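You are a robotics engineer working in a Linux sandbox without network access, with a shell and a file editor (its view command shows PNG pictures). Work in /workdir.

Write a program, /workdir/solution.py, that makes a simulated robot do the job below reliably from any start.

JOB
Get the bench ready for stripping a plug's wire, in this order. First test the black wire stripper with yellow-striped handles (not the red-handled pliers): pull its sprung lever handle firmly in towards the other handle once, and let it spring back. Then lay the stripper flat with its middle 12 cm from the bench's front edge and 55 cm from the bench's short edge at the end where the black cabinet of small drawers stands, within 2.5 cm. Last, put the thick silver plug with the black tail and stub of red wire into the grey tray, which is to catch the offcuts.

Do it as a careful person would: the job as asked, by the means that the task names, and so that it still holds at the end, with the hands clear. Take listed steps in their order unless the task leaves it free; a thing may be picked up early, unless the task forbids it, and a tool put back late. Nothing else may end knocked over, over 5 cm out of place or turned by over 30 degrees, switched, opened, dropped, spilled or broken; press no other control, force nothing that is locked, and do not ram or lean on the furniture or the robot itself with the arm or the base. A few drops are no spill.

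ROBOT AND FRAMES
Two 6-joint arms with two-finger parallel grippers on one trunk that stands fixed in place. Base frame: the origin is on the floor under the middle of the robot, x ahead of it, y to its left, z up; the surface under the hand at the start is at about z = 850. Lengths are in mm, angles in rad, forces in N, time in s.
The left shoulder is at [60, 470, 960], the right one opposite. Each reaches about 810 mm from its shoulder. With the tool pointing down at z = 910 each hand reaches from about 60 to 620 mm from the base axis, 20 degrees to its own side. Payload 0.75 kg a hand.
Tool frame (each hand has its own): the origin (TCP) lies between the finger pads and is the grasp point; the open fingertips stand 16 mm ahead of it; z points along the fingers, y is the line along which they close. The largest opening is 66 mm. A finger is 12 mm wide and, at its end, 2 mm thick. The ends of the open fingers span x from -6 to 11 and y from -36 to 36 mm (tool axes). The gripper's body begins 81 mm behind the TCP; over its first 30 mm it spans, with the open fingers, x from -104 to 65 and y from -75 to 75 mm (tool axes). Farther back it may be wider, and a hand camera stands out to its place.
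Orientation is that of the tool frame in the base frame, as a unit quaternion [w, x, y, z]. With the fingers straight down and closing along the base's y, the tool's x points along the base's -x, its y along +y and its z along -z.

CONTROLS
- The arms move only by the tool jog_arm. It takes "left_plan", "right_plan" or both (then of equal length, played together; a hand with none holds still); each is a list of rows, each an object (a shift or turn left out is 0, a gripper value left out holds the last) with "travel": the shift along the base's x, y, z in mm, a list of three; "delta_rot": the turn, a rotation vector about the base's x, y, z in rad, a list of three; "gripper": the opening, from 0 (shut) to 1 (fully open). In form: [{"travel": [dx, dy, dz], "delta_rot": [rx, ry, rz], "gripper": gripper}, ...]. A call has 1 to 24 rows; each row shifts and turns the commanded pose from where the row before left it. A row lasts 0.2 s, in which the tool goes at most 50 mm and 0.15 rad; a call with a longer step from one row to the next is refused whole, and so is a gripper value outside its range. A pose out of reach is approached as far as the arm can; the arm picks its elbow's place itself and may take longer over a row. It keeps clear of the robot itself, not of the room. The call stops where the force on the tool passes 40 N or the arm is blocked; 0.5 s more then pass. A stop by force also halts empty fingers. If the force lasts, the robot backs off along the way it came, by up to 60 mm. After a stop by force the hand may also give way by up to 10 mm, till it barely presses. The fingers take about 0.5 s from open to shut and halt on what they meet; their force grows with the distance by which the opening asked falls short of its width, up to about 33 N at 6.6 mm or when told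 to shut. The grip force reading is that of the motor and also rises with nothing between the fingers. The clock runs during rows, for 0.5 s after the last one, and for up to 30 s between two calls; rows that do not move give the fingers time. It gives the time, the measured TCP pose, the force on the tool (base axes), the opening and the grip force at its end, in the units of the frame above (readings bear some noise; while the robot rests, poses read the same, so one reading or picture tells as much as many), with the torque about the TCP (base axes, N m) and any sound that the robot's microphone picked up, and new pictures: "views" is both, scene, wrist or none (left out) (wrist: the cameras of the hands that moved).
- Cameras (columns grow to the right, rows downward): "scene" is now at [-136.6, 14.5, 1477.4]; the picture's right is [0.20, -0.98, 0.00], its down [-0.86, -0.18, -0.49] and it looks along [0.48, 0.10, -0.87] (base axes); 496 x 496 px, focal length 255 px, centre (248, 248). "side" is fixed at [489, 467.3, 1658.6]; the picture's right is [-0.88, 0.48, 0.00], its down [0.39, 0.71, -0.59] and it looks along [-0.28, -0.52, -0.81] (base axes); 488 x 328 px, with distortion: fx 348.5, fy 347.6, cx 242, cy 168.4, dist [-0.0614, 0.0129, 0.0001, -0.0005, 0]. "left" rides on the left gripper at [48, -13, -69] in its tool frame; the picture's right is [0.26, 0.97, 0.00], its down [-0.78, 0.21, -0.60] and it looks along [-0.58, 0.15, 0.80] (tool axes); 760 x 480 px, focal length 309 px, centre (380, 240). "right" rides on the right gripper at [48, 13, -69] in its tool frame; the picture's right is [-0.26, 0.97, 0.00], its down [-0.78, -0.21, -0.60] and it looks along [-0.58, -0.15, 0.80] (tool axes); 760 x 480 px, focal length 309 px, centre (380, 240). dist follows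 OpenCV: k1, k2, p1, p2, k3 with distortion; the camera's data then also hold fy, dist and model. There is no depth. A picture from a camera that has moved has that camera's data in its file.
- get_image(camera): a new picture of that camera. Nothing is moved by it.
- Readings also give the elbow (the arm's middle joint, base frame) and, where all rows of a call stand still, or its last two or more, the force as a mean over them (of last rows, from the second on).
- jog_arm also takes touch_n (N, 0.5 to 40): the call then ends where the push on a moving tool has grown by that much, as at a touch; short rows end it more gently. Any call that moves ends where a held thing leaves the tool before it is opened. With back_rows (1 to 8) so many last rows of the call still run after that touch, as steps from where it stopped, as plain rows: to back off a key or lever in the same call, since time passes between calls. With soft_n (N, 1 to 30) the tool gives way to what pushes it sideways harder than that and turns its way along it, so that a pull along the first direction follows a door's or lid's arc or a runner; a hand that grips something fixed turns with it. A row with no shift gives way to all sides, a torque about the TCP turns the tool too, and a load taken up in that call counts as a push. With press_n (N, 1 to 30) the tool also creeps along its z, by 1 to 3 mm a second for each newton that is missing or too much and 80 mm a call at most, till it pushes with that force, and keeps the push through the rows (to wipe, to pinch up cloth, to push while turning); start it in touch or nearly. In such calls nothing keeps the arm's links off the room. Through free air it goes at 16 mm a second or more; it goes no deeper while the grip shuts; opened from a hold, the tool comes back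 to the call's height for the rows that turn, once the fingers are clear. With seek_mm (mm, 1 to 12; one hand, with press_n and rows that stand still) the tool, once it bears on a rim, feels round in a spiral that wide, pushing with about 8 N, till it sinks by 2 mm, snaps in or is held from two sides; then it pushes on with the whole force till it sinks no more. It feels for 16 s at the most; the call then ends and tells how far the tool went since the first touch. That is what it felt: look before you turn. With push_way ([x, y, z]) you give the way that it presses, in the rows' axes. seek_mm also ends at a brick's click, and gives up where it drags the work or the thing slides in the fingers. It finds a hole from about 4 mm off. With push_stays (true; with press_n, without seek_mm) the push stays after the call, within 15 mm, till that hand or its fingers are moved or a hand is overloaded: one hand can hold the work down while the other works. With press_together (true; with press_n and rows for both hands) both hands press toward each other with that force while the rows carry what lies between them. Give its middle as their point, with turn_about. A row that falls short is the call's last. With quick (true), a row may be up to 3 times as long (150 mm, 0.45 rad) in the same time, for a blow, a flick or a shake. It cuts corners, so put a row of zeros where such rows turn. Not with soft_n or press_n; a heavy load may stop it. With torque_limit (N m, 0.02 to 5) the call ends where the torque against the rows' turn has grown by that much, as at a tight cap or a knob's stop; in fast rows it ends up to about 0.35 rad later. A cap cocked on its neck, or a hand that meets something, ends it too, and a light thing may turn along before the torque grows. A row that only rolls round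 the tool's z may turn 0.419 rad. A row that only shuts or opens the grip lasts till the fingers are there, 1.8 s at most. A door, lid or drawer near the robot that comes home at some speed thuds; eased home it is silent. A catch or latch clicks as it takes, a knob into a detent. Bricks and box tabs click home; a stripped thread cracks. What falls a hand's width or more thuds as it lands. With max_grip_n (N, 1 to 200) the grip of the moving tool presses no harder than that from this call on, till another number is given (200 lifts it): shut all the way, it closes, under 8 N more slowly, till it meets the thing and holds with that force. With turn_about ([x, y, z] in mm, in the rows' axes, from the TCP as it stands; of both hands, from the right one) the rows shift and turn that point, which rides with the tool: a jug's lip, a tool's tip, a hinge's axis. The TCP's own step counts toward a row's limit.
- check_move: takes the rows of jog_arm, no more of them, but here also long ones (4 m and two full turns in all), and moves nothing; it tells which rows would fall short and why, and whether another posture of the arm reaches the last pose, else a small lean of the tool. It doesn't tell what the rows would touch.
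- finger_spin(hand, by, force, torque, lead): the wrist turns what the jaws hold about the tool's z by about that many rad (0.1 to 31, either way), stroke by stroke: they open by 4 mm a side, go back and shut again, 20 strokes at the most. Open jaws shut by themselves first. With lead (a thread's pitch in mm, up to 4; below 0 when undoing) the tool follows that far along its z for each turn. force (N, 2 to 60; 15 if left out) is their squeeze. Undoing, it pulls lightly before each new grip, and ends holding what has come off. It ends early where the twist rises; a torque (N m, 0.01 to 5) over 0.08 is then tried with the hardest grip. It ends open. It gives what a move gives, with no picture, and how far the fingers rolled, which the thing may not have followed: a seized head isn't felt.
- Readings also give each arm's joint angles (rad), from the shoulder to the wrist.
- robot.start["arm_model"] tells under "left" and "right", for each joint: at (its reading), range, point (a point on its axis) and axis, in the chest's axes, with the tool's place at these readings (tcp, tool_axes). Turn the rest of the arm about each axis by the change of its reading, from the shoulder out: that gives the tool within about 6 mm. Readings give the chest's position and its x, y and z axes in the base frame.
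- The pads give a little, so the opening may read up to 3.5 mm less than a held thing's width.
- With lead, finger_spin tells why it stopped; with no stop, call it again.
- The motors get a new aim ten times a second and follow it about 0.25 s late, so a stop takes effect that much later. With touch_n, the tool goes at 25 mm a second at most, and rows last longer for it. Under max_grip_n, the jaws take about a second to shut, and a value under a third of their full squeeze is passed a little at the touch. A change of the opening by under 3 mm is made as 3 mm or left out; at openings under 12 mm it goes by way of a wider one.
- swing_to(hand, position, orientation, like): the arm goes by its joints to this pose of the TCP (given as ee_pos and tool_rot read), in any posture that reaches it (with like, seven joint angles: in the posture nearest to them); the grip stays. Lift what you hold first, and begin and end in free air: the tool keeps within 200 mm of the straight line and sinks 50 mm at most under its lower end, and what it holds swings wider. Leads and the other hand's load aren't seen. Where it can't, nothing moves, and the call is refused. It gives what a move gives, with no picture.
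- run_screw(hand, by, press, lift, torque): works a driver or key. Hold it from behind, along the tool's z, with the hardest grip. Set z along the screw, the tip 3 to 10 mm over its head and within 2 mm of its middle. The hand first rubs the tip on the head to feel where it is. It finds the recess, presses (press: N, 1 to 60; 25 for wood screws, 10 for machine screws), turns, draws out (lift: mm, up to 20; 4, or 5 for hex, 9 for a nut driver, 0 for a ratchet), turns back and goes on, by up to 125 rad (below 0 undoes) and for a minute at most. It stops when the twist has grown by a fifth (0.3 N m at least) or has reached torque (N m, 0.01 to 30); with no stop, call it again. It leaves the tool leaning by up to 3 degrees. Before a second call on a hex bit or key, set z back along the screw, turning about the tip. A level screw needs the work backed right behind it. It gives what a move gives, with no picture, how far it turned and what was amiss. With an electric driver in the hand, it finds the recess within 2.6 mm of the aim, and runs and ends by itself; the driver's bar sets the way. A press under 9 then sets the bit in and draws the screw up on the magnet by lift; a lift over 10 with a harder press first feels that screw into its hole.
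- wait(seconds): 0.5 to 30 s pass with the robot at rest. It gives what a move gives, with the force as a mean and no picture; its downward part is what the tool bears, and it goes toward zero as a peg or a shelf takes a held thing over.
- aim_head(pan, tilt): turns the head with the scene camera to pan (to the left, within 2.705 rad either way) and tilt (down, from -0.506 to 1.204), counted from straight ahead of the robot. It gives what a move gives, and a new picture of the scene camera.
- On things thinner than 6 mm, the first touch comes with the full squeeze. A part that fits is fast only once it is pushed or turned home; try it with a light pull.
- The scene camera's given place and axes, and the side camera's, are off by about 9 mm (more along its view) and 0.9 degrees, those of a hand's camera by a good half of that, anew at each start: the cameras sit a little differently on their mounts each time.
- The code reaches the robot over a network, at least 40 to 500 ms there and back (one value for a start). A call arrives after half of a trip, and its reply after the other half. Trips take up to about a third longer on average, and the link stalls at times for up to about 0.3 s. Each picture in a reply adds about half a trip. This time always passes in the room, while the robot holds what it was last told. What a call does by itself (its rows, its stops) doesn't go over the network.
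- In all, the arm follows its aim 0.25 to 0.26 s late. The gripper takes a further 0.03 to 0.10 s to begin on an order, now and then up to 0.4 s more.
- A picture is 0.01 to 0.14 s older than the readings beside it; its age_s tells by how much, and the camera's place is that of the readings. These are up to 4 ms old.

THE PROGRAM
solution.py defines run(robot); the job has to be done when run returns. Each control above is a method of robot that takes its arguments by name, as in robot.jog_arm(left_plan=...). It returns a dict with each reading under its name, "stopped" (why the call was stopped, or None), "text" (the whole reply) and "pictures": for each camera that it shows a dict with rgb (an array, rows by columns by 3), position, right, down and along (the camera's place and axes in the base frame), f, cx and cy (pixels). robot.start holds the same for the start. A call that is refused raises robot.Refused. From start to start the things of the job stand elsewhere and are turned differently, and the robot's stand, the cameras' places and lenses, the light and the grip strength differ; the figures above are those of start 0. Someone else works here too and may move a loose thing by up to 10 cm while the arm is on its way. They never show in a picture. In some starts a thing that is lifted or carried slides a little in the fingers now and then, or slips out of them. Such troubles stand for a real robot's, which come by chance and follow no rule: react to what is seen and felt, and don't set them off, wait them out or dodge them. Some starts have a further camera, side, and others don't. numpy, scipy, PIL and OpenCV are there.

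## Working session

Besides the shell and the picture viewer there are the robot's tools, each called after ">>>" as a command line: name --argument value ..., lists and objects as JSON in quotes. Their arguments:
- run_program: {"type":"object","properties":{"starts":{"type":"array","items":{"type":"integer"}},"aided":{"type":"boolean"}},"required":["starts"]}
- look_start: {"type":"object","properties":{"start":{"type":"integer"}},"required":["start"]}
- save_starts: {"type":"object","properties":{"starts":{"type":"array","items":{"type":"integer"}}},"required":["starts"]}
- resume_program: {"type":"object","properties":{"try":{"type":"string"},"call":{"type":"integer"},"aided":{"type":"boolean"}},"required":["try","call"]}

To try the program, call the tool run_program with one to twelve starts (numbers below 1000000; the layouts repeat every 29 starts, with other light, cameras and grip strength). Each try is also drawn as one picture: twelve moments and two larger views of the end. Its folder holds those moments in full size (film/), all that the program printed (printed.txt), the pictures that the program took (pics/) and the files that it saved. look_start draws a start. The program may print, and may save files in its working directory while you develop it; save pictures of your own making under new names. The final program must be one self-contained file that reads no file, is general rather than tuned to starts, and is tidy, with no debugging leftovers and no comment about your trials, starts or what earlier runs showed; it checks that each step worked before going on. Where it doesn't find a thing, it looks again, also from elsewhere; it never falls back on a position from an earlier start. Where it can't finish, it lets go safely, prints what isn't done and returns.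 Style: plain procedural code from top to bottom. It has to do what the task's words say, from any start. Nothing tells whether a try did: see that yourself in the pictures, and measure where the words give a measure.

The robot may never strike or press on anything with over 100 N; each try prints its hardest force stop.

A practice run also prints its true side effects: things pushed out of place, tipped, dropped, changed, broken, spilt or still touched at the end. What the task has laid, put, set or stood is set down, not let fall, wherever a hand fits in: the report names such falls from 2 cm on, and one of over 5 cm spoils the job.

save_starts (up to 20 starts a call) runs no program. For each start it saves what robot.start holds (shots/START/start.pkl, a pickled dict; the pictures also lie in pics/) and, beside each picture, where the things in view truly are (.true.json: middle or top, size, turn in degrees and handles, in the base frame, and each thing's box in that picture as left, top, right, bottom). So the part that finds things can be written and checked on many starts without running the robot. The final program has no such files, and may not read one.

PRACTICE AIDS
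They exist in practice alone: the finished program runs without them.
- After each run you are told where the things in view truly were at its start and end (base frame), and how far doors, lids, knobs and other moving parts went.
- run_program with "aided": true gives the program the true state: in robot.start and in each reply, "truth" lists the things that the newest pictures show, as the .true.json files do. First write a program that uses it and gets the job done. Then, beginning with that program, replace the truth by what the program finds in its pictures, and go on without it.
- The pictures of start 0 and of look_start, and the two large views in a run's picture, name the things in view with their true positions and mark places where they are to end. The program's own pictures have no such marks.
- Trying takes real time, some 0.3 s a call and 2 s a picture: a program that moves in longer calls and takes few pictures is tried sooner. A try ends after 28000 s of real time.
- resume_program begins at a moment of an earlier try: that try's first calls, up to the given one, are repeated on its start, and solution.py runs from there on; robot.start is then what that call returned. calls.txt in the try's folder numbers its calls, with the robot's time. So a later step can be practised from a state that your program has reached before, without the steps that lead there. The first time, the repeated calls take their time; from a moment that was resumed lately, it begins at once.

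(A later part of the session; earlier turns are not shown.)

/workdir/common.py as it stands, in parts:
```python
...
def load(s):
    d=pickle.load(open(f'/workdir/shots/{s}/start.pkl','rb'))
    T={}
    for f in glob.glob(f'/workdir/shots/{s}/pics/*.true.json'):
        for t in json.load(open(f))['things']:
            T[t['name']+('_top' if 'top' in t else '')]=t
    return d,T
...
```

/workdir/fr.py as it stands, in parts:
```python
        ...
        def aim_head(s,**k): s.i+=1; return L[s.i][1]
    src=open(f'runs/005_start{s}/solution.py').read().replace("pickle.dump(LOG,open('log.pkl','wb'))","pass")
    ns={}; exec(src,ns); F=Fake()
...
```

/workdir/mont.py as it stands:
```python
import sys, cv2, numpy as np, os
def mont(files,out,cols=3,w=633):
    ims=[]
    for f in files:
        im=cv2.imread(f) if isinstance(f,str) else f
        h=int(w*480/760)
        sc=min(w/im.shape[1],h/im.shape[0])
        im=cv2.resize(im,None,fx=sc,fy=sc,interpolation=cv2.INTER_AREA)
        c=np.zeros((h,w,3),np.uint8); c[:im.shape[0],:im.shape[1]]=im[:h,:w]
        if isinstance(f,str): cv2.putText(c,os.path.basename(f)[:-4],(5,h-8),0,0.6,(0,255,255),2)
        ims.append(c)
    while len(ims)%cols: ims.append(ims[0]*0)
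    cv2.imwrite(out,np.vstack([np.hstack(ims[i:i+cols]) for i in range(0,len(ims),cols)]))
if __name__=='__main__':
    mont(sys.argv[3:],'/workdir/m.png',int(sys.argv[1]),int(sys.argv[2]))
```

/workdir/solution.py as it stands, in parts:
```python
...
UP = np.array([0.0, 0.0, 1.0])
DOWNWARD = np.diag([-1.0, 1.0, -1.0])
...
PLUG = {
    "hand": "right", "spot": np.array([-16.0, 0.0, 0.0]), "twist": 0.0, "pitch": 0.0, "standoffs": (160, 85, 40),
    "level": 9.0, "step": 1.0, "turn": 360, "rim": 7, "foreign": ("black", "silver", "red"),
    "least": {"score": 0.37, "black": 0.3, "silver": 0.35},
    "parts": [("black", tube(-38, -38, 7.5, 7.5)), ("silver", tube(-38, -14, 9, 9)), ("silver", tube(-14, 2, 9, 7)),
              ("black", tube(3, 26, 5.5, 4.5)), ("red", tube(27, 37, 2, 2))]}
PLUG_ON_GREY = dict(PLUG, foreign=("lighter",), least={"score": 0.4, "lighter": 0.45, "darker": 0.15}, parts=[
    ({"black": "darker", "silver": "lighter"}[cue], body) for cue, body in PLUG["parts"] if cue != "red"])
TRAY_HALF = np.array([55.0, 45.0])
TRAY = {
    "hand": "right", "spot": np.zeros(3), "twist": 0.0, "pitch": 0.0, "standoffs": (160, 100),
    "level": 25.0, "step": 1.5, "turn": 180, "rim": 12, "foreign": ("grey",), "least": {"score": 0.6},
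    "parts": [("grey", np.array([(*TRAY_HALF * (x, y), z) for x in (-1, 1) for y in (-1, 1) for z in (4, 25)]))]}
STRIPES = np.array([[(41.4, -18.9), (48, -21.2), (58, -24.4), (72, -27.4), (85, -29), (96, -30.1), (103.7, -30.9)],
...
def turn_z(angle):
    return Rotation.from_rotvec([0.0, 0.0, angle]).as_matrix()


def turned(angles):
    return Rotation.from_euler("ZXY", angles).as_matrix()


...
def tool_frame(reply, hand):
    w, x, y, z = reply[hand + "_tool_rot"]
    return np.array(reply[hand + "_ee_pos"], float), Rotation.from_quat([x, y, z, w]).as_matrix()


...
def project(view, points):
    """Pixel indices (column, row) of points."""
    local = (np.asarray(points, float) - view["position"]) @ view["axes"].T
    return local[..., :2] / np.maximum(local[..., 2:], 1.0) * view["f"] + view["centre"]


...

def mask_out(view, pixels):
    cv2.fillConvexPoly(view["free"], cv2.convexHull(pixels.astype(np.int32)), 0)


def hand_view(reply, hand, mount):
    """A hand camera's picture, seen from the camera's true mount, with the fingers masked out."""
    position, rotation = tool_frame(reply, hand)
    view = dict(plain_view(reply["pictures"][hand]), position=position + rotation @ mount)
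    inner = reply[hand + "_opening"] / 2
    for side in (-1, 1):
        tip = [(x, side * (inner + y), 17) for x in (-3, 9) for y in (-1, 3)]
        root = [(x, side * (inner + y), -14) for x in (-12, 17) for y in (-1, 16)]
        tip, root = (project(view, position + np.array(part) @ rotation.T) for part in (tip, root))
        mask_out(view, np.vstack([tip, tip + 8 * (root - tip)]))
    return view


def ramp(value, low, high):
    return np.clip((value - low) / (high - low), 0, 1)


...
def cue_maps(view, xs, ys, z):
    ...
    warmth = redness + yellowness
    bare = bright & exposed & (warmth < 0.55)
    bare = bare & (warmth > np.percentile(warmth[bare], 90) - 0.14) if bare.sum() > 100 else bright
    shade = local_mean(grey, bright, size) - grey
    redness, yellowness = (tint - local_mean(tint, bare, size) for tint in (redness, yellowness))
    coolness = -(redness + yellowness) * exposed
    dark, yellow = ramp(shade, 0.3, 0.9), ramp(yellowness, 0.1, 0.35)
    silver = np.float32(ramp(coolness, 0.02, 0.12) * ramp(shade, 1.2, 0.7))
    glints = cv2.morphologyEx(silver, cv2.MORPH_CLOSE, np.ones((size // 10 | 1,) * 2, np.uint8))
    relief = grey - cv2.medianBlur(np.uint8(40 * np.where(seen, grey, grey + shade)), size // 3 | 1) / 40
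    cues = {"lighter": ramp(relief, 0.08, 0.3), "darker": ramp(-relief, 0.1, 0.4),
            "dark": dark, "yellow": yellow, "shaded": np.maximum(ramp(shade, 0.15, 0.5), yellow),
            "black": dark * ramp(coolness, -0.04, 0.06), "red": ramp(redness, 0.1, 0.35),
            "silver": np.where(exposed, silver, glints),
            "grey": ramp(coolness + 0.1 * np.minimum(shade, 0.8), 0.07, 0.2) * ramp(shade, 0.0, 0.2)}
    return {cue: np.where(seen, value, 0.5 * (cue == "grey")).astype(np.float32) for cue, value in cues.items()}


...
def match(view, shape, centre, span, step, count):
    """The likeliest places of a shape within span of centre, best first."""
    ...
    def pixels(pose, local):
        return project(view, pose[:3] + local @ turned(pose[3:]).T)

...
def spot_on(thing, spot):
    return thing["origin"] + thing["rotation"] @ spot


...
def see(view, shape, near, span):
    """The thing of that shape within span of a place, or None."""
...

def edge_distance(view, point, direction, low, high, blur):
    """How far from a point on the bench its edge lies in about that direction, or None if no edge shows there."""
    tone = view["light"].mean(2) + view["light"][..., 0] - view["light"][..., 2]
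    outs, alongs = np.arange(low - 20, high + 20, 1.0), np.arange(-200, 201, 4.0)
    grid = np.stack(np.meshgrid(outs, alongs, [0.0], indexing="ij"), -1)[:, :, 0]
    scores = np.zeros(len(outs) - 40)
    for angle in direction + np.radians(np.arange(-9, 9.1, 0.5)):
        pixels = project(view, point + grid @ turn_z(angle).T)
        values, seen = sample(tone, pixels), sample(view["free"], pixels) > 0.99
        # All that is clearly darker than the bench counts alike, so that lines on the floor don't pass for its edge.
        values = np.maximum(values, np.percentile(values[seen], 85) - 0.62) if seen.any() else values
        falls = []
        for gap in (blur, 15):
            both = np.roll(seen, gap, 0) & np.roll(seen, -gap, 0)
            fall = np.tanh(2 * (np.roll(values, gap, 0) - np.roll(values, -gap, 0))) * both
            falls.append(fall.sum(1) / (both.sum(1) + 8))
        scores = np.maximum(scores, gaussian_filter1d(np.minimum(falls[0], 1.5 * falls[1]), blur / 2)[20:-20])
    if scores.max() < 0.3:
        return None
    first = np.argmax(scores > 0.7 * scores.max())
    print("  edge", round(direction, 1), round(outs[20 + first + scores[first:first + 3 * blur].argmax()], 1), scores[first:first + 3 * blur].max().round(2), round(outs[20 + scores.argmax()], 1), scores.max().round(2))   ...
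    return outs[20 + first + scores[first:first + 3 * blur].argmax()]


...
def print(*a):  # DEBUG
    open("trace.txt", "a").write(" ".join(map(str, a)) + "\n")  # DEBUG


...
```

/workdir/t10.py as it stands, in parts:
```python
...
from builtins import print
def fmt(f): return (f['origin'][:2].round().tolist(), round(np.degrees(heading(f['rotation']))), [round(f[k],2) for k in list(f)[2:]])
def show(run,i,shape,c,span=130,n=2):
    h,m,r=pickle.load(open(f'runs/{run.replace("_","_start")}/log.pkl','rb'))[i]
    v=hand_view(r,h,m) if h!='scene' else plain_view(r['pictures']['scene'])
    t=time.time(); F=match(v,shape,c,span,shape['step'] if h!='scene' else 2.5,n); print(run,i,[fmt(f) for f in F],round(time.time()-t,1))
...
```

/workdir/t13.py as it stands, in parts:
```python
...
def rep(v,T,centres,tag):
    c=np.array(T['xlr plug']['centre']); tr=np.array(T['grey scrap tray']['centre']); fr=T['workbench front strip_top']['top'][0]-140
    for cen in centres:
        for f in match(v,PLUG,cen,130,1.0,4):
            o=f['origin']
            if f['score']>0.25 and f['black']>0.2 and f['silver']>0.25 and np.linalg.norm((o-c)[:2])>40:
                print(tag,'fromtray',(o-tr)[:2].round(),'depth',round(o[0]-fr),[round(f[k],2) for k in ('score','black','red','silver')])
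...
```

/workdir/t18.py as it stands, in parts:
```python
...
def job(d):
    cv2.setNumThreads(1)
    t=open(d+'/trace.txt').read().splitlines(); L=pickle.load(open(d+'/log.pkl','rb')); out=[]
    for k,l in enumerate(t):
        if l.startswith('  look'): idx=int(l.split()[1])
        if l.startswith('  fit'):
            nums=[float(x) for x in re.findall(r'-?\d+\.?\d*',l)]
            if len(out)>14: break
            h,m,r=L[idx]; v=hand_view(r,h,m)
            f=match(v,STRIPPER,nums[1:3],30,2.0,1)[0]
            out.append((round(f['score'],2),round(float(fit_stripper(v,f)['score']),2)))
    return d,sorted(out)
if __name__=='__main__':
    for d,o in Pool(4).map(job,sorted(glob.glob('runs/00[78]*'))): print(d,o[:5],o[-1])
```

```bash
cd /workdir && cat > t19.py <<'E'
import pickle,sys,glob,re
from solution import *
from builtins import print
from t10 import fmt
from mont import mont
np.set_printoptions(suppress=True,linewidth=200)
ims=[]
for d in sorted(glob.glob('runs/00[78]*')):
    t=open(d+'/trace.txt').read().splitlines(); L=pickle.load(open(d+'/log.pkl','rb')); n=0; done=set()
    for k,l in enumerate(t):
        if l.startswith('  look'): idx=int(l.split()[1])
        if l.startswith('  see'):
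            nums=[float(x) for x in re.findall(r'-?\d+\.?\d*',l)]
            if "'silver'" in l and idx not in done: plug={'origin':np.r_[nums[:2],850],'rotation':turn_z(np.radians(nums[2]))}; done.add(idx)
            if "'grey'" in l and idx not in done:
                done.add(idx); n+=1
                if n>6 and idx<60: continue
                h,m,r=L[idx]; v=hand_view(r,h,m)
                if r['right_opening']<30:
                    pos,rot=tool_frame(r,'right')
                    # grip pose
                    for j in range(k,0,-1):
                        if t[j].startswith('r t') and 'err  w' in t[j] and re.search(r'o(1\d|2[0-5])\.',t[j]): break
                    g=[float(x) for x in re.findall(r'-?\d+\.?\d*',t[j])][1:7]
                    G=turned(np.radians(g[3:]))@DOWNWARD
                    P=np.vstack([b for _,b in PLUG['parts']])*[1.1,1.4,1]
                    W=(plug['origin']+P@plug['rotation'].T-g[:3])@G@rot.T+pos
                    mask_out(v,project(v,W))
                    f=match(v,TRAY,nums[:2],45,1.5,1)[0]
                    im=r['pictures'][h]['rgb'][...,::-1].copy(); im[v['free']<1]//=2
                    c=project(v,f['origin']+np.array([(55,45,25),(55,-45,25),(-55,-45,25),(-55,45,25)])@f['rotation'].T)
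                    cv2.polylines(im,[c.astype(np.int32)],True,(0,0,255),1); cv2.putText(im,d[5:],(5,470),0,0.8,(0,255,255),2); ims.append(im)
                    print(d,idx,'HELD',fmt(f),'old',nums[:4])
                else:
                    f=match(v,TRAY,nums[:2],20,1.5,1)[0]
                    print(d,idx,fmt(f),'old',nums[:4],[fmt(p) for p in match(v,PLUG_ON_GREY,f['origin'],50,1.0,2)])
mont(ims[:9],'o.png',3,620)
E
time python t19.py
```

```text
runs/008_start21 15 ([404.0, -259.0], 92, [0.87, 0.87]) old [404.0, -259.0, 92.0, 0.88] [([441.0, -219.0], 112, [0.56, 0.73, 0.38]), ([380.0, -215.0], 148, [0.5, 0.82, 0.18])]
runs/008_start21 16 ([404.0, -254.0], 92, [0.78, 0.78]) old [402.0, -256.0, 92.0, 0.79] [([440.0, -214.0], 112, [0.57, 0.75, 0.39]), ([380.0, -214.0], 144, [0.53, 0.87, 0.18])]
runs/008_start21 21 HELD ([401.0, -255.0], 92, [0.29, 0.29]) old [404.0, -264.0, 84.0, 0.36]
runs/008_start21 22 ([404.0, -258.0], 92, [0.84, 0.84]) old [404.0, -259.0, 92.0, 0.85] [([409.0, -272.0], -88, [0.63, 0.62, 0.65]), ([441.0, -218.0], 112, [0.49, 0.65, 0.34])]
runs/008_start21 23 ([404.0, -254.0], 92, [0.79, 0.79]) old [402.0, -256.0, 92.0, 0.8] [([408.0, -270.0], -88, [0.64, 0.66, 0.61]), ([440.0, -216.0], 112, [0.56, 0.71, 0.4])]
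runs/008_start24 15 ([444.0, -255.0], 92, [0.93, 0.93]) old [442.0, -255.0, 92.0, 0.94] [([430.0, -205.0], -168, [0.46, 0.92, -0.0]), ([410.0, -290.0], -84, [0.43, 0.85, 0.02])]
runs/008_start24 16 ([442.0, -254.0], 92, [0.94, 0.94]) old [442.0, -255.0, 92.0, 0.95] [([482.0, -208.0], 152, [0.47, 0.92, 0.01]), ([401.0, -278.0], -84, [0.46, 0.92, -0.01])]
runs/008_start24 17 ([446.0, -252.0], 92, [0.89, 0.89]) old [446.0, -254.0, 92.0, 0.9] [([413.0, -212.0], 124, [0.48, 0.88, 0.09]), ([405.0, -278.0], -88, [0.47, 0.95, -0.01])]
runs/008_start24 22 HELD ([448.0, -249.0], 92, [0.41, 0.41]) old [450.0, -261.0, 92.0, 0.47]
runs/008_start24 23 ([436.0, -254.0], 92, [0.88, 0.88]) old [436.0, -256.0, 92.0, 0.9] [([423.0, -260.0], 76, [0.78, 0.84, 0.72]), ([403.0, -214.0], 128, [0.53, 0.89, 0.16])]
runs/008_start24 24 ([439.0, -254.0], 92, [0.87, 0.87]) old [439.0, -255.0, 92.0, 0.88] [([427.0, -260.0], 80, [0.79, 0.86, 0.73]), ([407.0, -212.0], 124, [0.55, 0.93, 0.16])]
runs/008_start33 15 ([403.0, -240.0], 88, [0.93, 0.93]) old [403.0, -241.0, 88.0, 0.94] [([443.0, -200.0], 108, [0.52, 0.73, 0.3]), ([378.0, -192.0], 140, [0.48, 0.85, 0.1])]
runs/008_start33 16 ([402.0, -241.0], 88, [0.84, 0.84]) old [402.0, -241.0, 88.0, 0.85] [([443.0, -201.0], 108, [0.56, 0.8, 0.33]), ([379.0, -195.0], 136, [0.49, 0.88, 0.11])]
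runs/008_start33 21 HELD ([400.0, -245.0], 92, [0.34, 0.34]) old [400.0, -248.0, 92.0, 0.41]
runs/008_start33 22 ([400.0, -241.0], 88, [0.91, 0.91]) old [400.0, -241.0, 88.0, 0.91] [([397.0, -246.0], -76, [0.77, 0.78, 0.76]), ([373.0, -198.0], 128, [0.55, 0.71, 0.39])]
runs/008_start33 23 ([400.0, -242.0], 88, [0.86, 0.86]) old [400.0, -244.0, 88.0, 0.86] [([397.0, -248.0], -76, [0.75, 0.8, 0.71]), ([373.0, -198.0], 124, [0.56, 0.73, 0.4])]
runs/008_start6 20 ([400.0, -196.0], 84, [0.94, 0.94]) old [400.0, -197.0, 84.0, 0.95] [([357.0, -214.0], -96, [0.47, 0.95, -0.01]), ([449.0, -152.0], 148, [0.46, 0.92, 0.01])]
runs/008_start6 21 ([400.0, -197.0], 84, [0.8, 0.8]) old [400.0, -197.0, 84.0, 0.8] [([371.0, -152.0], 120, [0.52, 0.92, 0.13]), ([357.0, -200.0], 88, [0.49, 0.98, 0.0])]
runs/008_start6 26 HELD ([405.0, -200.0], 80, [0.29, 0.29]) old [402.0, -200.0, 84.0, 0.34]
runs/008_start6 27 ([398.0, -194.0], 84, [0.89, 0.89]) old [398.0, -196.0, 84.0, 0.89] [([355.0, -216.0], -96, [0.47, 0.95, -0.0]), ([354.0, -148.0], 28, [0.46, 0.93, -0.0])]
runs/008_start6 28 ([398.0, -197.0], 84, [0.86, 0.86]) old [400.0, -197.0, 84.0, 0.86] [([372.0, -152.0], 120, [0.49, 0.9, 0.08]), ([356.0, -217.0], -92, [0.47, 0.95, 0.0])]
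runs/008_start6 33 HELD ([404.0, -198.0], 80, [0.3, 0.3]) old [402.0, -200.0, 84.0, 0.35]
runs/008_start6 61 ([398.0, -194.0], 84, [0.9, 0.9]) old [398.0, -196.0, 84.0, 0.9] [([374.0, -198.0], -88, [0.75, 0.8, 0.7]), ([367.0, -148.0], 108, [0.52, 0.59, 0.46])]
runs/008_start6 62 ([398.0, -197.0], 84, [0.81, 0.81]) old [400.0, -197.0, 84.0, 0.81] [([374.0, -198.0], -88, [0.75, 0.79, 0.71]), ([368.0, -148.0], 108, [0.56, 0.65, 0.47])]
real	0m16.674s
user	0m16.195s
sys	0m0.245s
```

View /workdir/o.png

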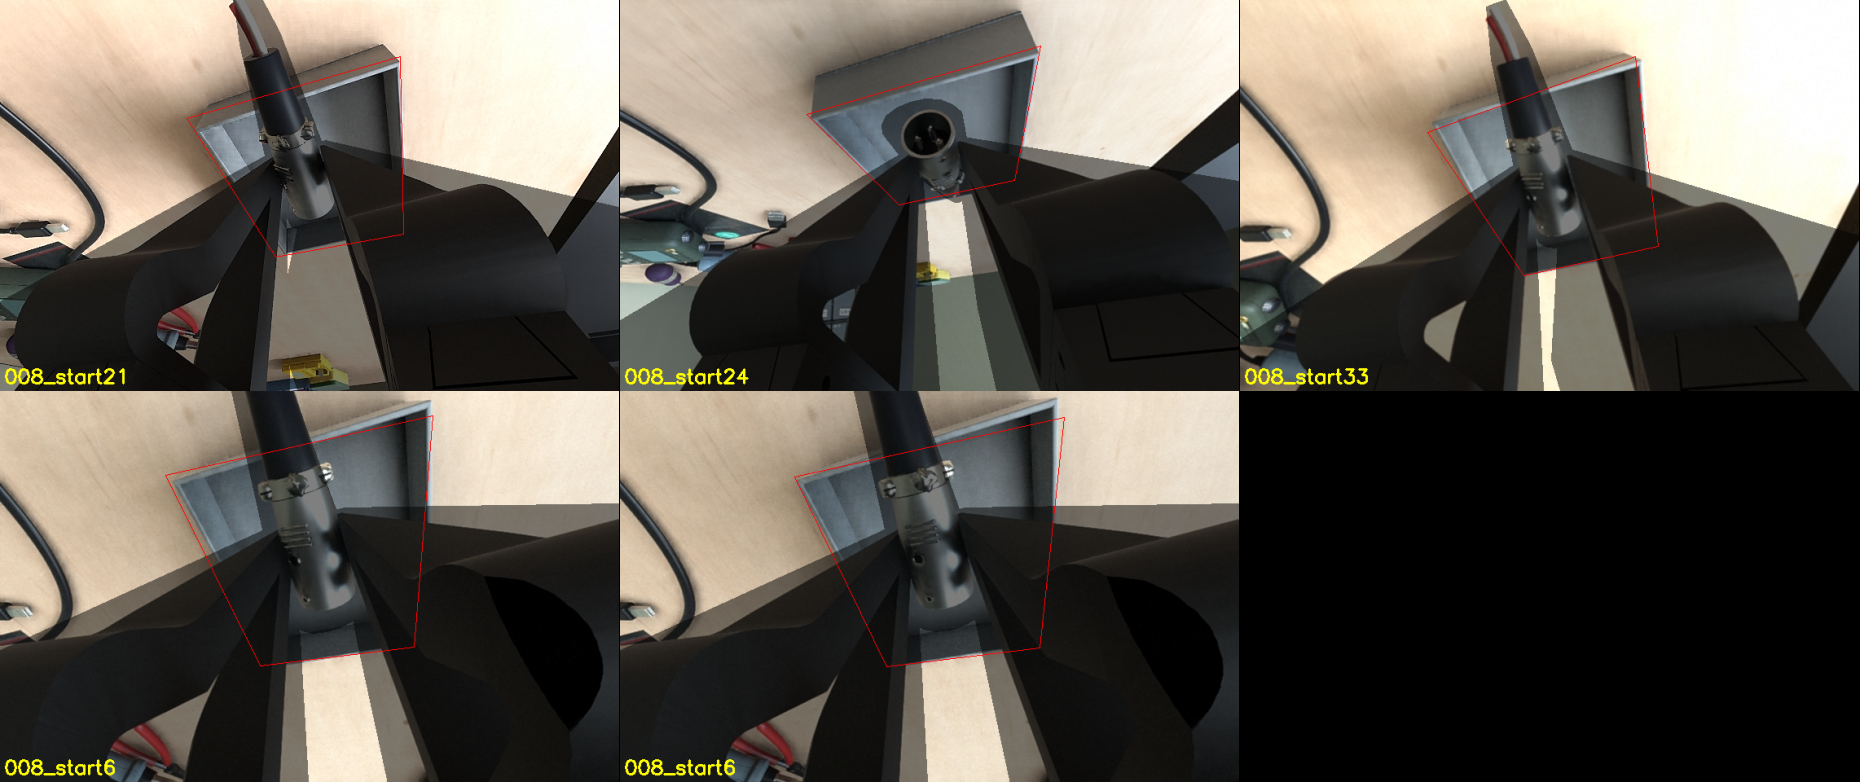

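```bash
cd /workdir && python - <<'E'
s=open('solution.py').read()
def rep(a,b,n=1):
    global s
    assert s.count(a)==n,(s.count(a),a)
    s=s.replace(a,b)
rep('''    glints = cv2.morphologyEx(silver, cv2.MORPH_CLOSE, np.ones((size // 10 | 1,) * 2, np.uint8))
''','''    glints = cv2.morphologyEx(silver, cv2.MORPH_CLOSE, np.ones((size // 10 | 1,) * 2, np.uint8))
    silver = np.where(exposed, silver, glints)
''')
rep('''"lighter": ramp(relief, 0.08, 0.3),''','''"lighter": ramp(relief, 0.08, 0.3) * silver,''')
rep('''"red": ramp(redness, 0.1, 0.35),
            "silver": np.where(exposed, silver, glints),
''','''"red": ramp(redness, 0.1, 0.35), "silver": silver,
''')
open('solution.py','w').write(s)
E
python t19.py | grep -v HELD | sed 's/old [^]]*]//' | cut -c6-
```

```text
008_start21 15 ([404.0, -259.0], 92, [0.87, 0.87])  [([441.0, -218.0], 112, [0.56, 0.72, 0.39]), ([380.0, -215.0], 148, [0.5, 0.82, 0.17])]
008_start21 16 ([404.0, -254.0], 92, [0.78, 0.78])  [([440.0, -214.0], 112, [0.57, 0.76, 0.39]), ([380.0, -214.0], 144, [0.52, 0.87, 0.18])]
008_start21 22 ([404.0, -258.0], 92, [0.84, 0.84])  [([409.0, -272.0], -92, [0.64, 0.62, 0.66]), ([441.0, -218.0], 112, [0.5, 0.65, 0.35])]
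008_start21 23 ([404.0, -254.0], 92, [0.79, 0.79])  [([408.0, -270.0], -88, [0.64, 0.66, 0.62]), ([440.0, -214.0], 112, [0.56, 0.71, 0.41])]
008_start24 15 ([444.0, -255.0], 92, [0.93, 0.93])  [([430.0, -205.0], -168, [0.46, 0.92, -0.0]), ([410.0, -290.0], -84, [0.43, 0.85, 0.02])]
008_start24 16 ([442.0, -254.0], 92, [0.94, 0.94])  [([482.0, -208.0], 152, [0.47, 0.92, 0.01]), ([401.0, -278.0], -84, [0.46, 0.92, -0.01])]
008_start24 17 ([446.0, -252.0], 92, [0.89, 0.89])  [([413.0, -212.0], 124, [0.48, 0.88, 0.08]), ([405.0, -278.0], -88, [0.47, 0.95, -0.01])]
008_start24 23 ([436.0, -254.0], 92, [0.88, 0.88])  [([423.0, -260.0], 76, [0.78, 0.84, 0.72]), ([403.0, -214.0], 128, [0.53, 0.89, 0.16])]
008_start24 24 ([439.0, -254.0], 92, [0.87, 0.87])  [([427.0, -260.0], 80, [0.79, 0.86, 0.73]), ([407.0, -212.0], 124, [0.54, 0.93, 0.16])]
008_start33 15 ([403.0, -240.0], 88, [0.93, 0.93])  [([443.0, -200.0], 108, [0.52, 0.73, 0.3]), ([378.0, -192.0], 140, [0.47, 0.85, 0.09])]
008_start33 16 ([402.0, -241.0], 88, [0.84, 0.84])  [([443.0, -201.0], 108, [0.57, 0.8, 0.33]), ([379.0, -195.0], 136, [0.49, 0.88, 0.11])]
008_start33 22 ([400.0, -241.0], 88, [0.91, 0.91])  [([397.0, -246.0], -76, [0.78, 0.79, 0.77]), ([373.0, -198.0], 128, [0.55, 0.71, 0.38])]
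008_start33 23 ([400.0, -242.0], 88, [0.86, 0.86])  [([397.0, -248.0], -76, [0.77, 0.81, 0.72]), ([373.0, -198.0], 124, [0.55, 0.73, 0.38])]
008_start6 20 ([400.0, -196.0], 84, [0.94, 0.94])  [([357.0, -214.0], -96, [0.47, 0.95, -0.01]), ([449.0, -152.0], 148, [0.46, 0.92, 0.01])]
008_start6 21 ([400.0, -197.0], 84, [0.8, 0.8])  [([371.0, -152.0], 120, [0.52, 0.92, 0.13]), ([357.0, -200.0], 88, [0.49, 0.98, 0.0])]
008_start6 27 ([398.0, -194.0], 84, [0.89, 0.89])  [([355.0, -216.0], -96, [0.47, 0.95, -0.0]), ([354.0, -148.0], 28, [0.46, 0.93, -0.0])]
008_start6 28 ([398.0, -197.0], 84, [0.86, 0.86])  [([372.0, -152.0], 120, [0.49, 0.9, 0.08]), ([356.0, -217.0], -92, [0.47, 0.95, 0.0])]
008_start6 61 ([398.0, -194.0], 84, [0.9, 0.9])  [([374.0, -198.0], -88, [0.75, 0.8, 0.71]), ([367.0, -148.0], 108, [0.52, 0.59, 0.46])]
008_start6 62 ([398.0, -197.0], 84, [0.81, 0.81])  [([374.0, -198.0], -88, [0.76, 0.8, 0.72]), ([368.0, -148.0], 108, [0.56, 0.65, 0.46])]
```

```bash
cd /workdir && python - <<'E'
s=open('solution.py').read()
def rep(a,b,n=1):
    global s
    assert s.count(a)==n,(s.count(a),a)
    s=s.replace(a,b)
rep('''least={"score": 0.4, "lighter": 0.45, "darker": 0.15}''','''least={"score": 0.3, "lighter": 0.45}''')
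rep('''def mask_out(view, pixels):
    cv2.fillConvexPoly(view["free"], cv2.convexHull(pixels.astype(np.int32)), 0)
''','''def hull_mask(view, pixels):
    return cv2.fillConvexPoly(np.zeros_like(view["free"]), cv2.convexHull(pixels.astype(np.int32)), 1)
''')
rep('''        mask_out(view, np.vstack([tip, tip + 8 * (root - tip)]))
''','''        view["free"] *= 1 - hull_mask(view, np.vstack([tip, tip + 8 * (root - tip)]))
''')
rep('''TRAY_HALF = np.array([55.0, 45.0])
''','''TRAY_HALF = np.array([55.0, 45.0])
TRAY_CORNERS = np.array([(*TRAY_HALF * (x, y), 0) for x in (-1, 1) for y in (-1, 1)])
''')
rep('''np.array([(*TRAY_HALF * (x, y), z) for x in (-1, 1) for y in (-1, 1) for z in (4, 25)]))]}''','''np.vstack([TRAY_CORNERS + 4 * UP, TRAY_CORNERS + 25 * UP]))]}''')
rep('''    return thing["origin"] + thing["rotation"] @ spot
''','''    return thing["origin"] + spot @ thing["rotation"].T
''')
rep('''def edge_distance(''','''def see_in_tray(view, tray):
    """The plug, if its barrel shows between the tray's walls."""
    for z in (9, 25):
        view["free"] *= hull_mask(view, project(view, spot_on(tray, 0.95 * TRAY_CORNERS + z * UP)))
    return see(view, PLUG_ON_GREY, tray["origin"], 55)


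def edge_distance(''')
open('solution.py','w').write(s)
t=open('t19.py').read()
t=t.replace("mask_out(v,project(v,W))","v['free']*=1-hull_mask(v,project(v,W))")
t=t.replace("""                    print(d,idx,fmt(f),'old'""","""                    for z in (9,25): v["free"] *= hull_mask(v, project(v, spot_on(f, 0.95 * TRAY_CORNERS + z * UP)))
                    print(d,idx,fmt(f),'old'""")
open('t19.py','w').write(t)
E
python t19.py | grep -v HELD | sed 's/old [^]]*]//' | cut -c6-
```

```text
008_start21 15 ([404.0, -259.0], 92, [0.87, 0.87])  [([387.0, -213.0], -176, [0.47, 0.94, -0.0]), ([444.0, -212.0], -180, [0.44, 0.88, -0.0])]
008_start21 16 ([404.0, -254.0], 92, [0.78, 0.78])  [([386.0, -208.0], -172, [0.49, 0.98, -0.0]), ([442.0, -206.0], -172, [0.45, 0.9, -0.0])]
008_start21 22 ([404.0, -258.0], 92, [0.84, 0.84])  [([386.0, -210.0], -164, [0.48, 0.96, -0.0]), ([426.0, -242.0], -104, [0.41, 0.82, 0.0])]
008_start21 23 ([404.0, -254.0], 92, [0.79, 0.79])  [([386.0, -208.0], -168, [0.49, 0.99, -0.0]), ([442.0, -206.0], -176, [0.43, 0.85, 0.0])]
008_start24 15 ([444.0, -255.0], 92, [0.93, 0.93])  [([430.0, -208.0], -176, [0.45, 0.89, -0.0]), ([434.0, -304.0], 176, [0.41, 0.82, -0.0])]
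008_start24 16 ([442.0, -254.0], 92, [0.94, 0.94])  [([424.0, -206.0], -164, [0.46, 0.92, -0.0]), ([482.0, -210.0], 168, [0.43, 0.85, -0.0])]
008_start24 17 ([446.0, -252.0], 92, [0.89, 0.89])  [([429.0, -206.0], -172, [0.48, 0.97, 0.0]), ([486.0, -204.0], -172, [0.47, 0.93, -0.0])]
008_start24 23 ([436.0, -254.0], 92, [0.88, 0.88])  [([393.0, -294.0], -16, [0.47, 0.94, -0.0]), ([419.0, -208.0], -180, [0.47, 0.93, -0.0])]
008_start24 24 ([439.0, -254.0], 92, [0.87, 0.87])  [([426.0, -260.0], 76, [0.47, 0.91, 0.04]), ([422.0, -206.0], -168, [0.47, 0.95, -0.0])]
008_start33 15 ([403.0, -240.0], 88, [0.93, 0.93])  [([360.0, -196.0], 16, [0.44, 0.89, 0.0]), ([364.0, -260.0], -88, [0.42, 0.85, 0.0])]
008_start33 16 ([402.0, -241.0], 88, [0.84, 0.84])  [([388.0, -192.0], -172, [0.47, 0.93, 0.0]), ([363.0, -263.0], -88, [0.43, 0.86, 0.0])]
008_start33 22 ([400.0, -241.0], 88, [0.91, 0.91])  [([402.0, -246.0], -96, [0.45, 0.89, -0.0]), ([357.0, -199.0], 20, [0.44, 0.89, 0.0])]
008_start33 23 ([400.0, -242.0], 88, [0.86, 0.86])  [([357.0, -200.0], 16, [0.46, 0.91, 0.0]), ([402.0, -248.0], -100, [0.45, 0.9, 0.0])]
008_start6 20 ([400.0, -196.0], 84, [0.94, 0.94])  [([389.0, -146.0], -172, [0.45, 0.91, 0.0]), ([358.0, -214.0], -88, [0.43, 0.85, 0.0])]
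008_start6 21 ([400.0, -197.0], 84, [0.8, 0.8])  [([389.0, -147.0], -172, [0.47, 0.95, -0.0]), ([446.0, -152.0], -172, [0.42, 0.83, -0.0])]
008_start6 27 ([398.0, -194.0], 84, [0.89, 0.89])  [([359.0, -152.0], 20, [0.45, 0.91, -0.0]), ([358.0, -214.0], -96, [0.42, 0.85, 0.0])]
008_start6 28 ([398.0, -197.0], 84, [0.86, 0.86])  [([388.0, -147.0], -176, [0.48, 0.96, 0.0]), ([446.0, -153.0], -180, [0.44, 0.89, -0.0])]
008_start6 61 ([398.0, -194.0], 84, [0.9, 0.9])  [([387.0, -144.0], -168, [0.49, 0.98, -0.0]), ([381.0, -198.0], -108, [0.46, 0.92, 0.0])]
008_start6 62 ([398.0, -197.0], 84, [0.81, 0.81])  [([388.0, -147.0], -176, [0.48, 0.96, -0.0]), ([380.0, -198.0], -104, [0.46, 0.92, -0.0])]
```

```bash
cd /workdir && python - <<'E'
s=open('solution.py').read()
def rep(a,b,n=1):
    global s
    assert s.count(a)==n,(s.count(a),a)
    s=s.replace(a,b)
rep('''"lighter": ramp(relief, 0.08, 0.3) * silver,''','''"lighter": ramp(relief, 0.08, 0.3),''')
open('solution.py','w').write(s)
E
python t19.py | grep -v HELD | sed 's/old [^]]*]//' | cut -c6-
```

```text
008_start21 15 ([404.0, -259.0], 92, [0.87, 0.87])  [([358.0, -216.0], 8, [0.47, 0.93, -0.0]), ([390.0, -304.0], -176, [0.46, 0.87, 0.05])]
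008_start21 16 ([404.0, -254.0], 92, [0.78, 0.78])  [([386.0, -206.0], -160, [0.48, 0.97, -0.0]), ([442.0, -206.0], -172, [0.44, 0.88, 0.0])]
008_start21 22 ([404.0, -258.0], 92, [0.84, 0.84])  [([409.0, -272.0], -88, [0.65, 0.64, 0.66]), ([385.0, -208.0], -156, [0.48, 0.95, 0.0])]
008_start21 23 ([404.0, -254.0], 92, [0.79, 0.79])  [([408.0, -270.0], -88, [0.66, 0.69, 0.64]), ([388.0, -220.0], 140, [0.49, 0.63, 0.35])]
008_start24 15 ([444.0, -255.0], 92, [0.93, 0.93])  [([430.0, -207.0], -168, [0.44, 0.89, -0.0]), ([434.0, -304.0], 176, [0.4, 0.81, -0.01])]
008_start24 16 ([442.0, -254.0], 92, [0.94, 0.94])  [([424.0, -206.0], -164, [0.46, 0.92, -0.0]), ([482.0, -210.0], 168, [0.43, 0.85, -0.0])]
008_start24 17 ([446.0, -252.0], 92, [0.89, 0.89])  [([429.0, -206.0], -172, [0.48, 0.97, -0.0]), ([486.0, -204.0], -172, [0.47, 0.93, 0.0])]
008_start24 23 ([436.0, -254.0], 92, [0.88, 0.88])  [([423.0, -260.0], 76, [0.78, 0.86, 0.69]), ([417.0, -204.0], -156, [0.46, 0.92, -0.0])]
008_start24 24 ([439.0, -254.0], 92, [0.87, 0.87])  [([427.0, -260.0], 80, [0.8, 0.88, 0.72]), ([421.0, -206.0], -164, [0.47, 0.94, -0.0])]
008_start33 15 ([403.0, -240.0], 88, [0.93, 0.93])  [([360.0, -196.0], 16, [0.44, 0.89, 0.0]), ([364.0, -260.0], -88, [0.42, 0.85, 0.0])]
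008_start33 16 ([402.0, -241.0], 88, [0.84, 0.84])  [([388.0, -191.0], -168, [0.46, 0.92, -0.0]), ([363.0, -263.0], -88, [0.43, 0.86, 0.0])]
008_start33 22 ([400.0, -241.0], 88, [0.91, 0.91])  [([397.0, -246.0], -76, [0.78, 0.8, 0.76]), ([357.0, -199.0], 20, [0.44, 0.89, -0.0])]
008_start33 23 ([400.0, -242.0], 88, [0.86, 0.86])  [([397.0, -248.0], -76, [0.77, 0.83, 0.72]), ([375.0, -204.0], 132, [0.45, 0.52, 0.38])]
008_start6 20 ([400.0, -196.0], 84, [0.94, 0.94])  [([389.0, -146.0], -172, [0.45, 0.91, -0.0]), ([358.0, -214.0], -88, [0.43, 0.85, -0.0])]
008_start6 21 ([400.0, -197.0], 84, [0.8, 0.8])  [([389.0, -147.0], -172, [0.47, 0.95, -0.0]), ([446.0, -152.0], -172, [0.42, 0.83, -0.0])]
008_start6 27 ([398.0, -194.0], 84, [0.89, 0.89])  [([359.0, -152.0], 20, [0.45, 0.9, -0.0]), ([358.0, -214.0], -96, [0.42, 0.85, 0.0])]
008_start6 28 ([398.0, -197.0], 84, [0.86, 0.86])  [([388.0, -147.0], -176, [0.48, 0.96, -0.0]), ([446.0, -153.0], -180, [0.44, 0.89, -0.0])]
008_start6 61 ([398.0, -194.0], 84, [0.9, 0.9])  [([374.0, -198.0], -88, [0.77, 0.86, 0.68]), ([399.0, -154.0], 20, [0.45, 0.62, 0.28])]
008_start6 62 ([398.0, -197.0], 84, [0.81, 0.81])  [([374.0, -198.0], -88, [0.76, 0.86, 0.66]), ([400.0, -155.0], 16, [0.45, 0.65, 0.25])]
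```

```bash
cd /workdir && python - <<'E'
import glob,re,numpy as np
for d in sorted(glob.glob('runs/00[78]*')):
    prev={}; R={'l':[], 'r':[]}
    for l in open(d+'/trace.txt'):
        m=re.match(r'([lr]) t\d+ \[\s*(\S+)\s+(\S+)\s+([\d.]+)\s*\].* w(\d+) F(\d+) Fz(\S+) o(\S+)',l)
        if not m: continue
        h=m.group(1); z=float(m.group(4)); fz=int(m.group(7))
        if h in prev and z<prev[h]-2 and 872<z<910: R[h].append(fz)
        prev[h]=z
    print(d,{h:(int(np.median(v)),sorted(v)[-3:]) for h,v in R.items() if v})
E
```

```text
runs/007_start12 {'l': (4, [6, 6, 6]), 'r': (5, [5, 5, 6])}
runs/007_start14 {'l': (5, [5, 6, 6]), 'r': (3, [1, 6, 6])}
runs/007_start24 {'l': (6, [6, 7, 7]), 'r': (5, [6, 7, 7])}
runs/007_start8 {'l': (6, [6, 6, 6]), 'r': (5, [5, 5, 7])}
runs/008_start11 {'l': (6, [6, 6, 6])}
runs/008_start15 {'l': (5, [6, 7, 7])}
runs/008_start21 {'l': (6, [6, 7, 7]), 'r': (6, [6, 6, 6])}
runs/008_start24 {'l': (7, [7, 7, 8]), 'r': (4, [11, 12, 17])}
runs/008_start33 {'l': (6, [7, 7, 7]), 'r': (5, [6, 6, 6])}
runs/008_start6 {'l': (6, [6, 6, 6]), 'r': (5, [6, 6, 7])}
```

```bash
cd /workdir && grep "^r t" runs/008_start24/trace.txt | cut -c1-130 | sed -n '5,45p'; grep "^r t" runs/008_start33/trace.txt | cut -c1-130 | sed -n '18,36p'
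```

```text
r t95 [ 313.5 -445.8 1063.8] [ 0. -1.  1.] err [ 3.5  0.7 -6.2] w399 F13 Fz5 o66.0 g0  
r t100 [ 492.8 -106.1 1008.4] [ 83. -11. -22.] err [-3.6 -1.6 -2.3] w538 F24 Fz-7 o66.0 g0  
r t102 [497.1 -76.  949.8] [ 84. -11. -22.] err [-0.4 -1.5  6.5] w538 F8 Fz6 o66.0 g0  
r t105 [502.7 -51.5 894.9] [ 84. -11. -23.] err [-4.9 -1.3 -6.3] w540 F23 Fz0 o66.0 g0  
r t108 [504.4 -49.1 895.9] [ 84. -12. -24.] err  w540 F8 Fz3 o40.0 g0  
r t109 [520.7 -24.7 885.7] [ 84. -14. -30.] err [-1.9 -3.8 -1.2] w546 F23 Fz1 o40.0 g0  
r t110 [523.2 -20.9 877.1] [ 84. -15. -30.] err [0.6 0.  0.4] w547 F25 Fz2 o40.0 g0  
r t111 [524.7 -19.3 875.4] [ 84. -16. -30.] err [2.1 1.6 3.6] w547 F6 Fz4 o40.0 g0  
r t111 [524.4 -18.7 873.5] [ 84. -15. -30.] err [1.8 2.2 1.7] w547 F7 Fz2 o40.0 g0  
r t112 [523.8 -19.5 872.5] [ 84. -15. -30.] err [1.2 1.4 0.7] w547 F5 Fz3 o40.0 g0  
r t114 [523.3 -19.9 872. ] [ 84. -15. -30.] err  w547 F4 Fz4 o18.4 g25  
r t115 [517.8 -24.9 875. ] [ 85. -13. -27.] err [ -5.5  -5.  -33. ] w551 F10 Fz-9 o18.4 g25  
r t116 [525.2 -18.1 905.5] [ 84. -15. -30.] err [ 1.9  1.8 -2.5] w555 F11 Fz-10 o18.4 g25  
r t117 [512.6 -60.6 919.3] [ 85. -13. -31.] err [0.3 3.  9.5] w526 F27 Fz-1 o18.4 g26  
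r t118 [ 501.2 -108.6  913.9] [ 86. -10. -30.] err [1.8 0.4 4.1] w498 F23 Fz-4 o18.4 g25  
r t119 [ 487.1 -154.9  912.6] [ 88.  -7. -30.] err [ 0.6 -0.4  2.8] w471 F20 Fz-4 o18.0 g25  
r t120 [ 472.2 -200.1  912.3] [ 89.  -5. -30.] err [-1.4 -0.1  2.5] w448 F20 Fz-4 o18.0 g25  
r t122 [ 462.  -246.2  912.6] [ 91.  -2. -30.] err [ 1.3 -0.8  2.8] w433 F18 Fz-4 o18.0 g25  
r t123 [ 448.9 -288.9  912.4] [ 92.   0. -30.] err [1.1 2.  2.6] w420 F16 Fz-4 o18.0 g25  
r t124 [ 444.7 -282.6  911.9] [ 93.   0. -30.] err [-6.1 -2.8  2.1] w419 F8 Fz-5 o18.0 g25  
r t125 [ 452.  -279.8  908.7] [ 92.  -1. -30.] err [ 1.2 -0.   8.9] w420 F12 Fz2 o18.0 g25  
r t126 [ 452.9 -278.7  901.9] [ 92.  -1. -30.] err [2.1 1.1 2.2] w420 F10 Fz2 o18.0 g25  
r t127 [ 453.  -278.3  896.1] [ 92.  -1. -30.] err [2.2 1.5 3.2] w420 F7 Fz6 o18.0 g25  
r t128 [ 451.5 -279.9  887.3] [ 92.   0. -30.] err [ 0.7 -0.1  0.2] w418 F7 Fz6 o18.0 g25  
r t128 [ 451.3 -280.   881. ] [ 92.   0. -31.] err [ 0.5 -0.2  2.7] w415 F13 Fz11 o18.0 g25  
r t129 [ 453.  -280.   878.9] [ 91.  -1. -31.] err [ 2.2 -0.2  4.1] w414 F18 Fz17 o18.0 g26  
r t130 [ 453.3 -280.   878.7] [ 91.  -1. -30.] err [ 2.5 -0.2  3.9] w414 F19 Fz19 o18.0 g25  
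r t131 [ 451.2 -280.6  872.3] [ 92.  -0. -30.] err  w413 F12 Fz12 o32.0 g0  
r t133 [ 443.7 -281.5  898.9] [ 92.   3. -29.] err [ -7.5  -0.9 -25.9] w423 F10 Fz-10 o32.0 g0  
r t134 [ 451.2 -279.8  924.5] [ 92.   0. -29.] err [ 0.   0.8 -0.3] w428 F9 Fz-9 o32.0 g0  
r t135 [ 451.5 -281.9 1040.7] [93. -2. -1.] err [ 4.   0.6 14.7] w511 F21 Fz-9 o66.0 g0  
r t137 [ 438.  -272.5  972.4] [92. -0. -0.] err [1.4 1.  6.4] w475 F8 Fz7 o66.0 g0  
r t141 [ 452.7 -305.1 1008.7] [92.  2.  1.] err [ -1.8   0.8 -17.3] w499 F10 Fz-8 o66.0 g0  
r t145 [ 315.3 -445.7 1082.8] [ 1. -2. -0.] err [ 5.3  0.8 12.8] w412 F14 Fz6 o66.0 g0  
r t150 [ 554.4 -340.  1018.9] [ 96. -11.  -6.] err [-6.8 -0.5 -2.9] w535 F23 Fz-8 o66.0 g0  
r t153 [ 565.8 -419.5 1023. ] [ 88. -10.  -3.] err [ 1.2  3.6 -0.2] w539 F23 Fz-8 o66.0 g0  
r t160 [ 566.4 -415.9 1008.3] [-72.   6.  -2.] err [  2.7  -3.  -14.9] w545 F27 Fz7 o66.0 g0  
r t164 [ 312.9 -444.8 1088. ] [-1.  2.  0.] err [ 2.9  1.7 18. ] w415 F14 Fz7 o66.0 g0  
r t168 [ 539.8 -240.2 1012.7] [-24.   9. -17.] err [-9.5 -2.6 -3.9] w530 F21 Fz-6 o66.0 g0  
r t173 [ 534.7 -369.5 1026. ] [39.  1. -4.] err [4.1 2.3 0.2] w544 F9 Fz-3 o66.0 g0  
r t177 [ 386.6    7.3 1005.8] [ 88.  -8. -26.] err [-0.1 -5.3 -0.8] w540 F24 Fz-6 o66.0 g0  
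r t114 [ 369.2 -226.1  906.5] [76.  1. -0.] err [-1.3 -1.1  2. ] w421 F17 Fz-2 o18.1 g33  
r t115 [ 399.3 -269.4  906.3] [88.  0. -1.] err [-1.2  0.6  1.8] w420 F5 Fz-4 o18.1 g33  
r t117 [ 401.  -232.2  911.7] [92. -1. -1.] err [ 0.8 -2.9  7.2] w438 F16 Fz-3 o18.1 g33  
r t118 [ 400.9 -230.2  895.4] [92.  0.  0.] err [ 0.7 -0.9  0.9] w439 F9 Fz2 o18.1 g33  
r t119 [ 402.7 -226.9  889.6] [92. -0. -0.] err [2.5 2.4 3.2] w439 F7 Fz6 o18.1 g33  
r t120 [ 400.7 -228.3  880.9] [92. -0.  0.] err [0.5 1.  0.3] w435 F6 Fz5 o18.1 g33  
r t120 [ 399.7 -229.   871.5] [92.  0.  0.] err [-0.5  0.3 -0.4] w431 F7 Fz6 o18.1 g32  
r t121 [ 400.  -229.2  868.7] [92. -0.  0.] err [-0.2  0.1 -0.8] w431 F16 Fz13 o18.1 g33  
r t122 [ 400.5 -228.9  868.1] [92. -0. -0.] err  w430 F10 Fz8 o31.9 g0  
r t124 [ 395.7 -233.6  900.2] [92.  2.  1.] err [ -4.8  -4.7 -19.3] w441 F9 Fz-9 o31.9 g0  
r t124 [ 402.4 -229.   920.1] [92.  0.  0.] err [ 1.9 -0.1  0.6] w449 F9 Fz-9 o31.9 g0  
r t126 [ 402.4 -263.  1027.6] [88.  0. -0.] err [1.9 7.  1.6] w481 F7 Fz-7 o65.9 g0  
r t128 [ 401.3 -260.3  983.8] [88. -2. -1.] err [ 1.9 -2.3 17.8] w452 F8 Fz6 o65.9 g0  
r t134 [ 313.1 -443.7 1064.8] [ 0. -1.  1.] err [ 3.1  2.8 -5.2] w399 F14 Fz6 o65.9 g0  
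```

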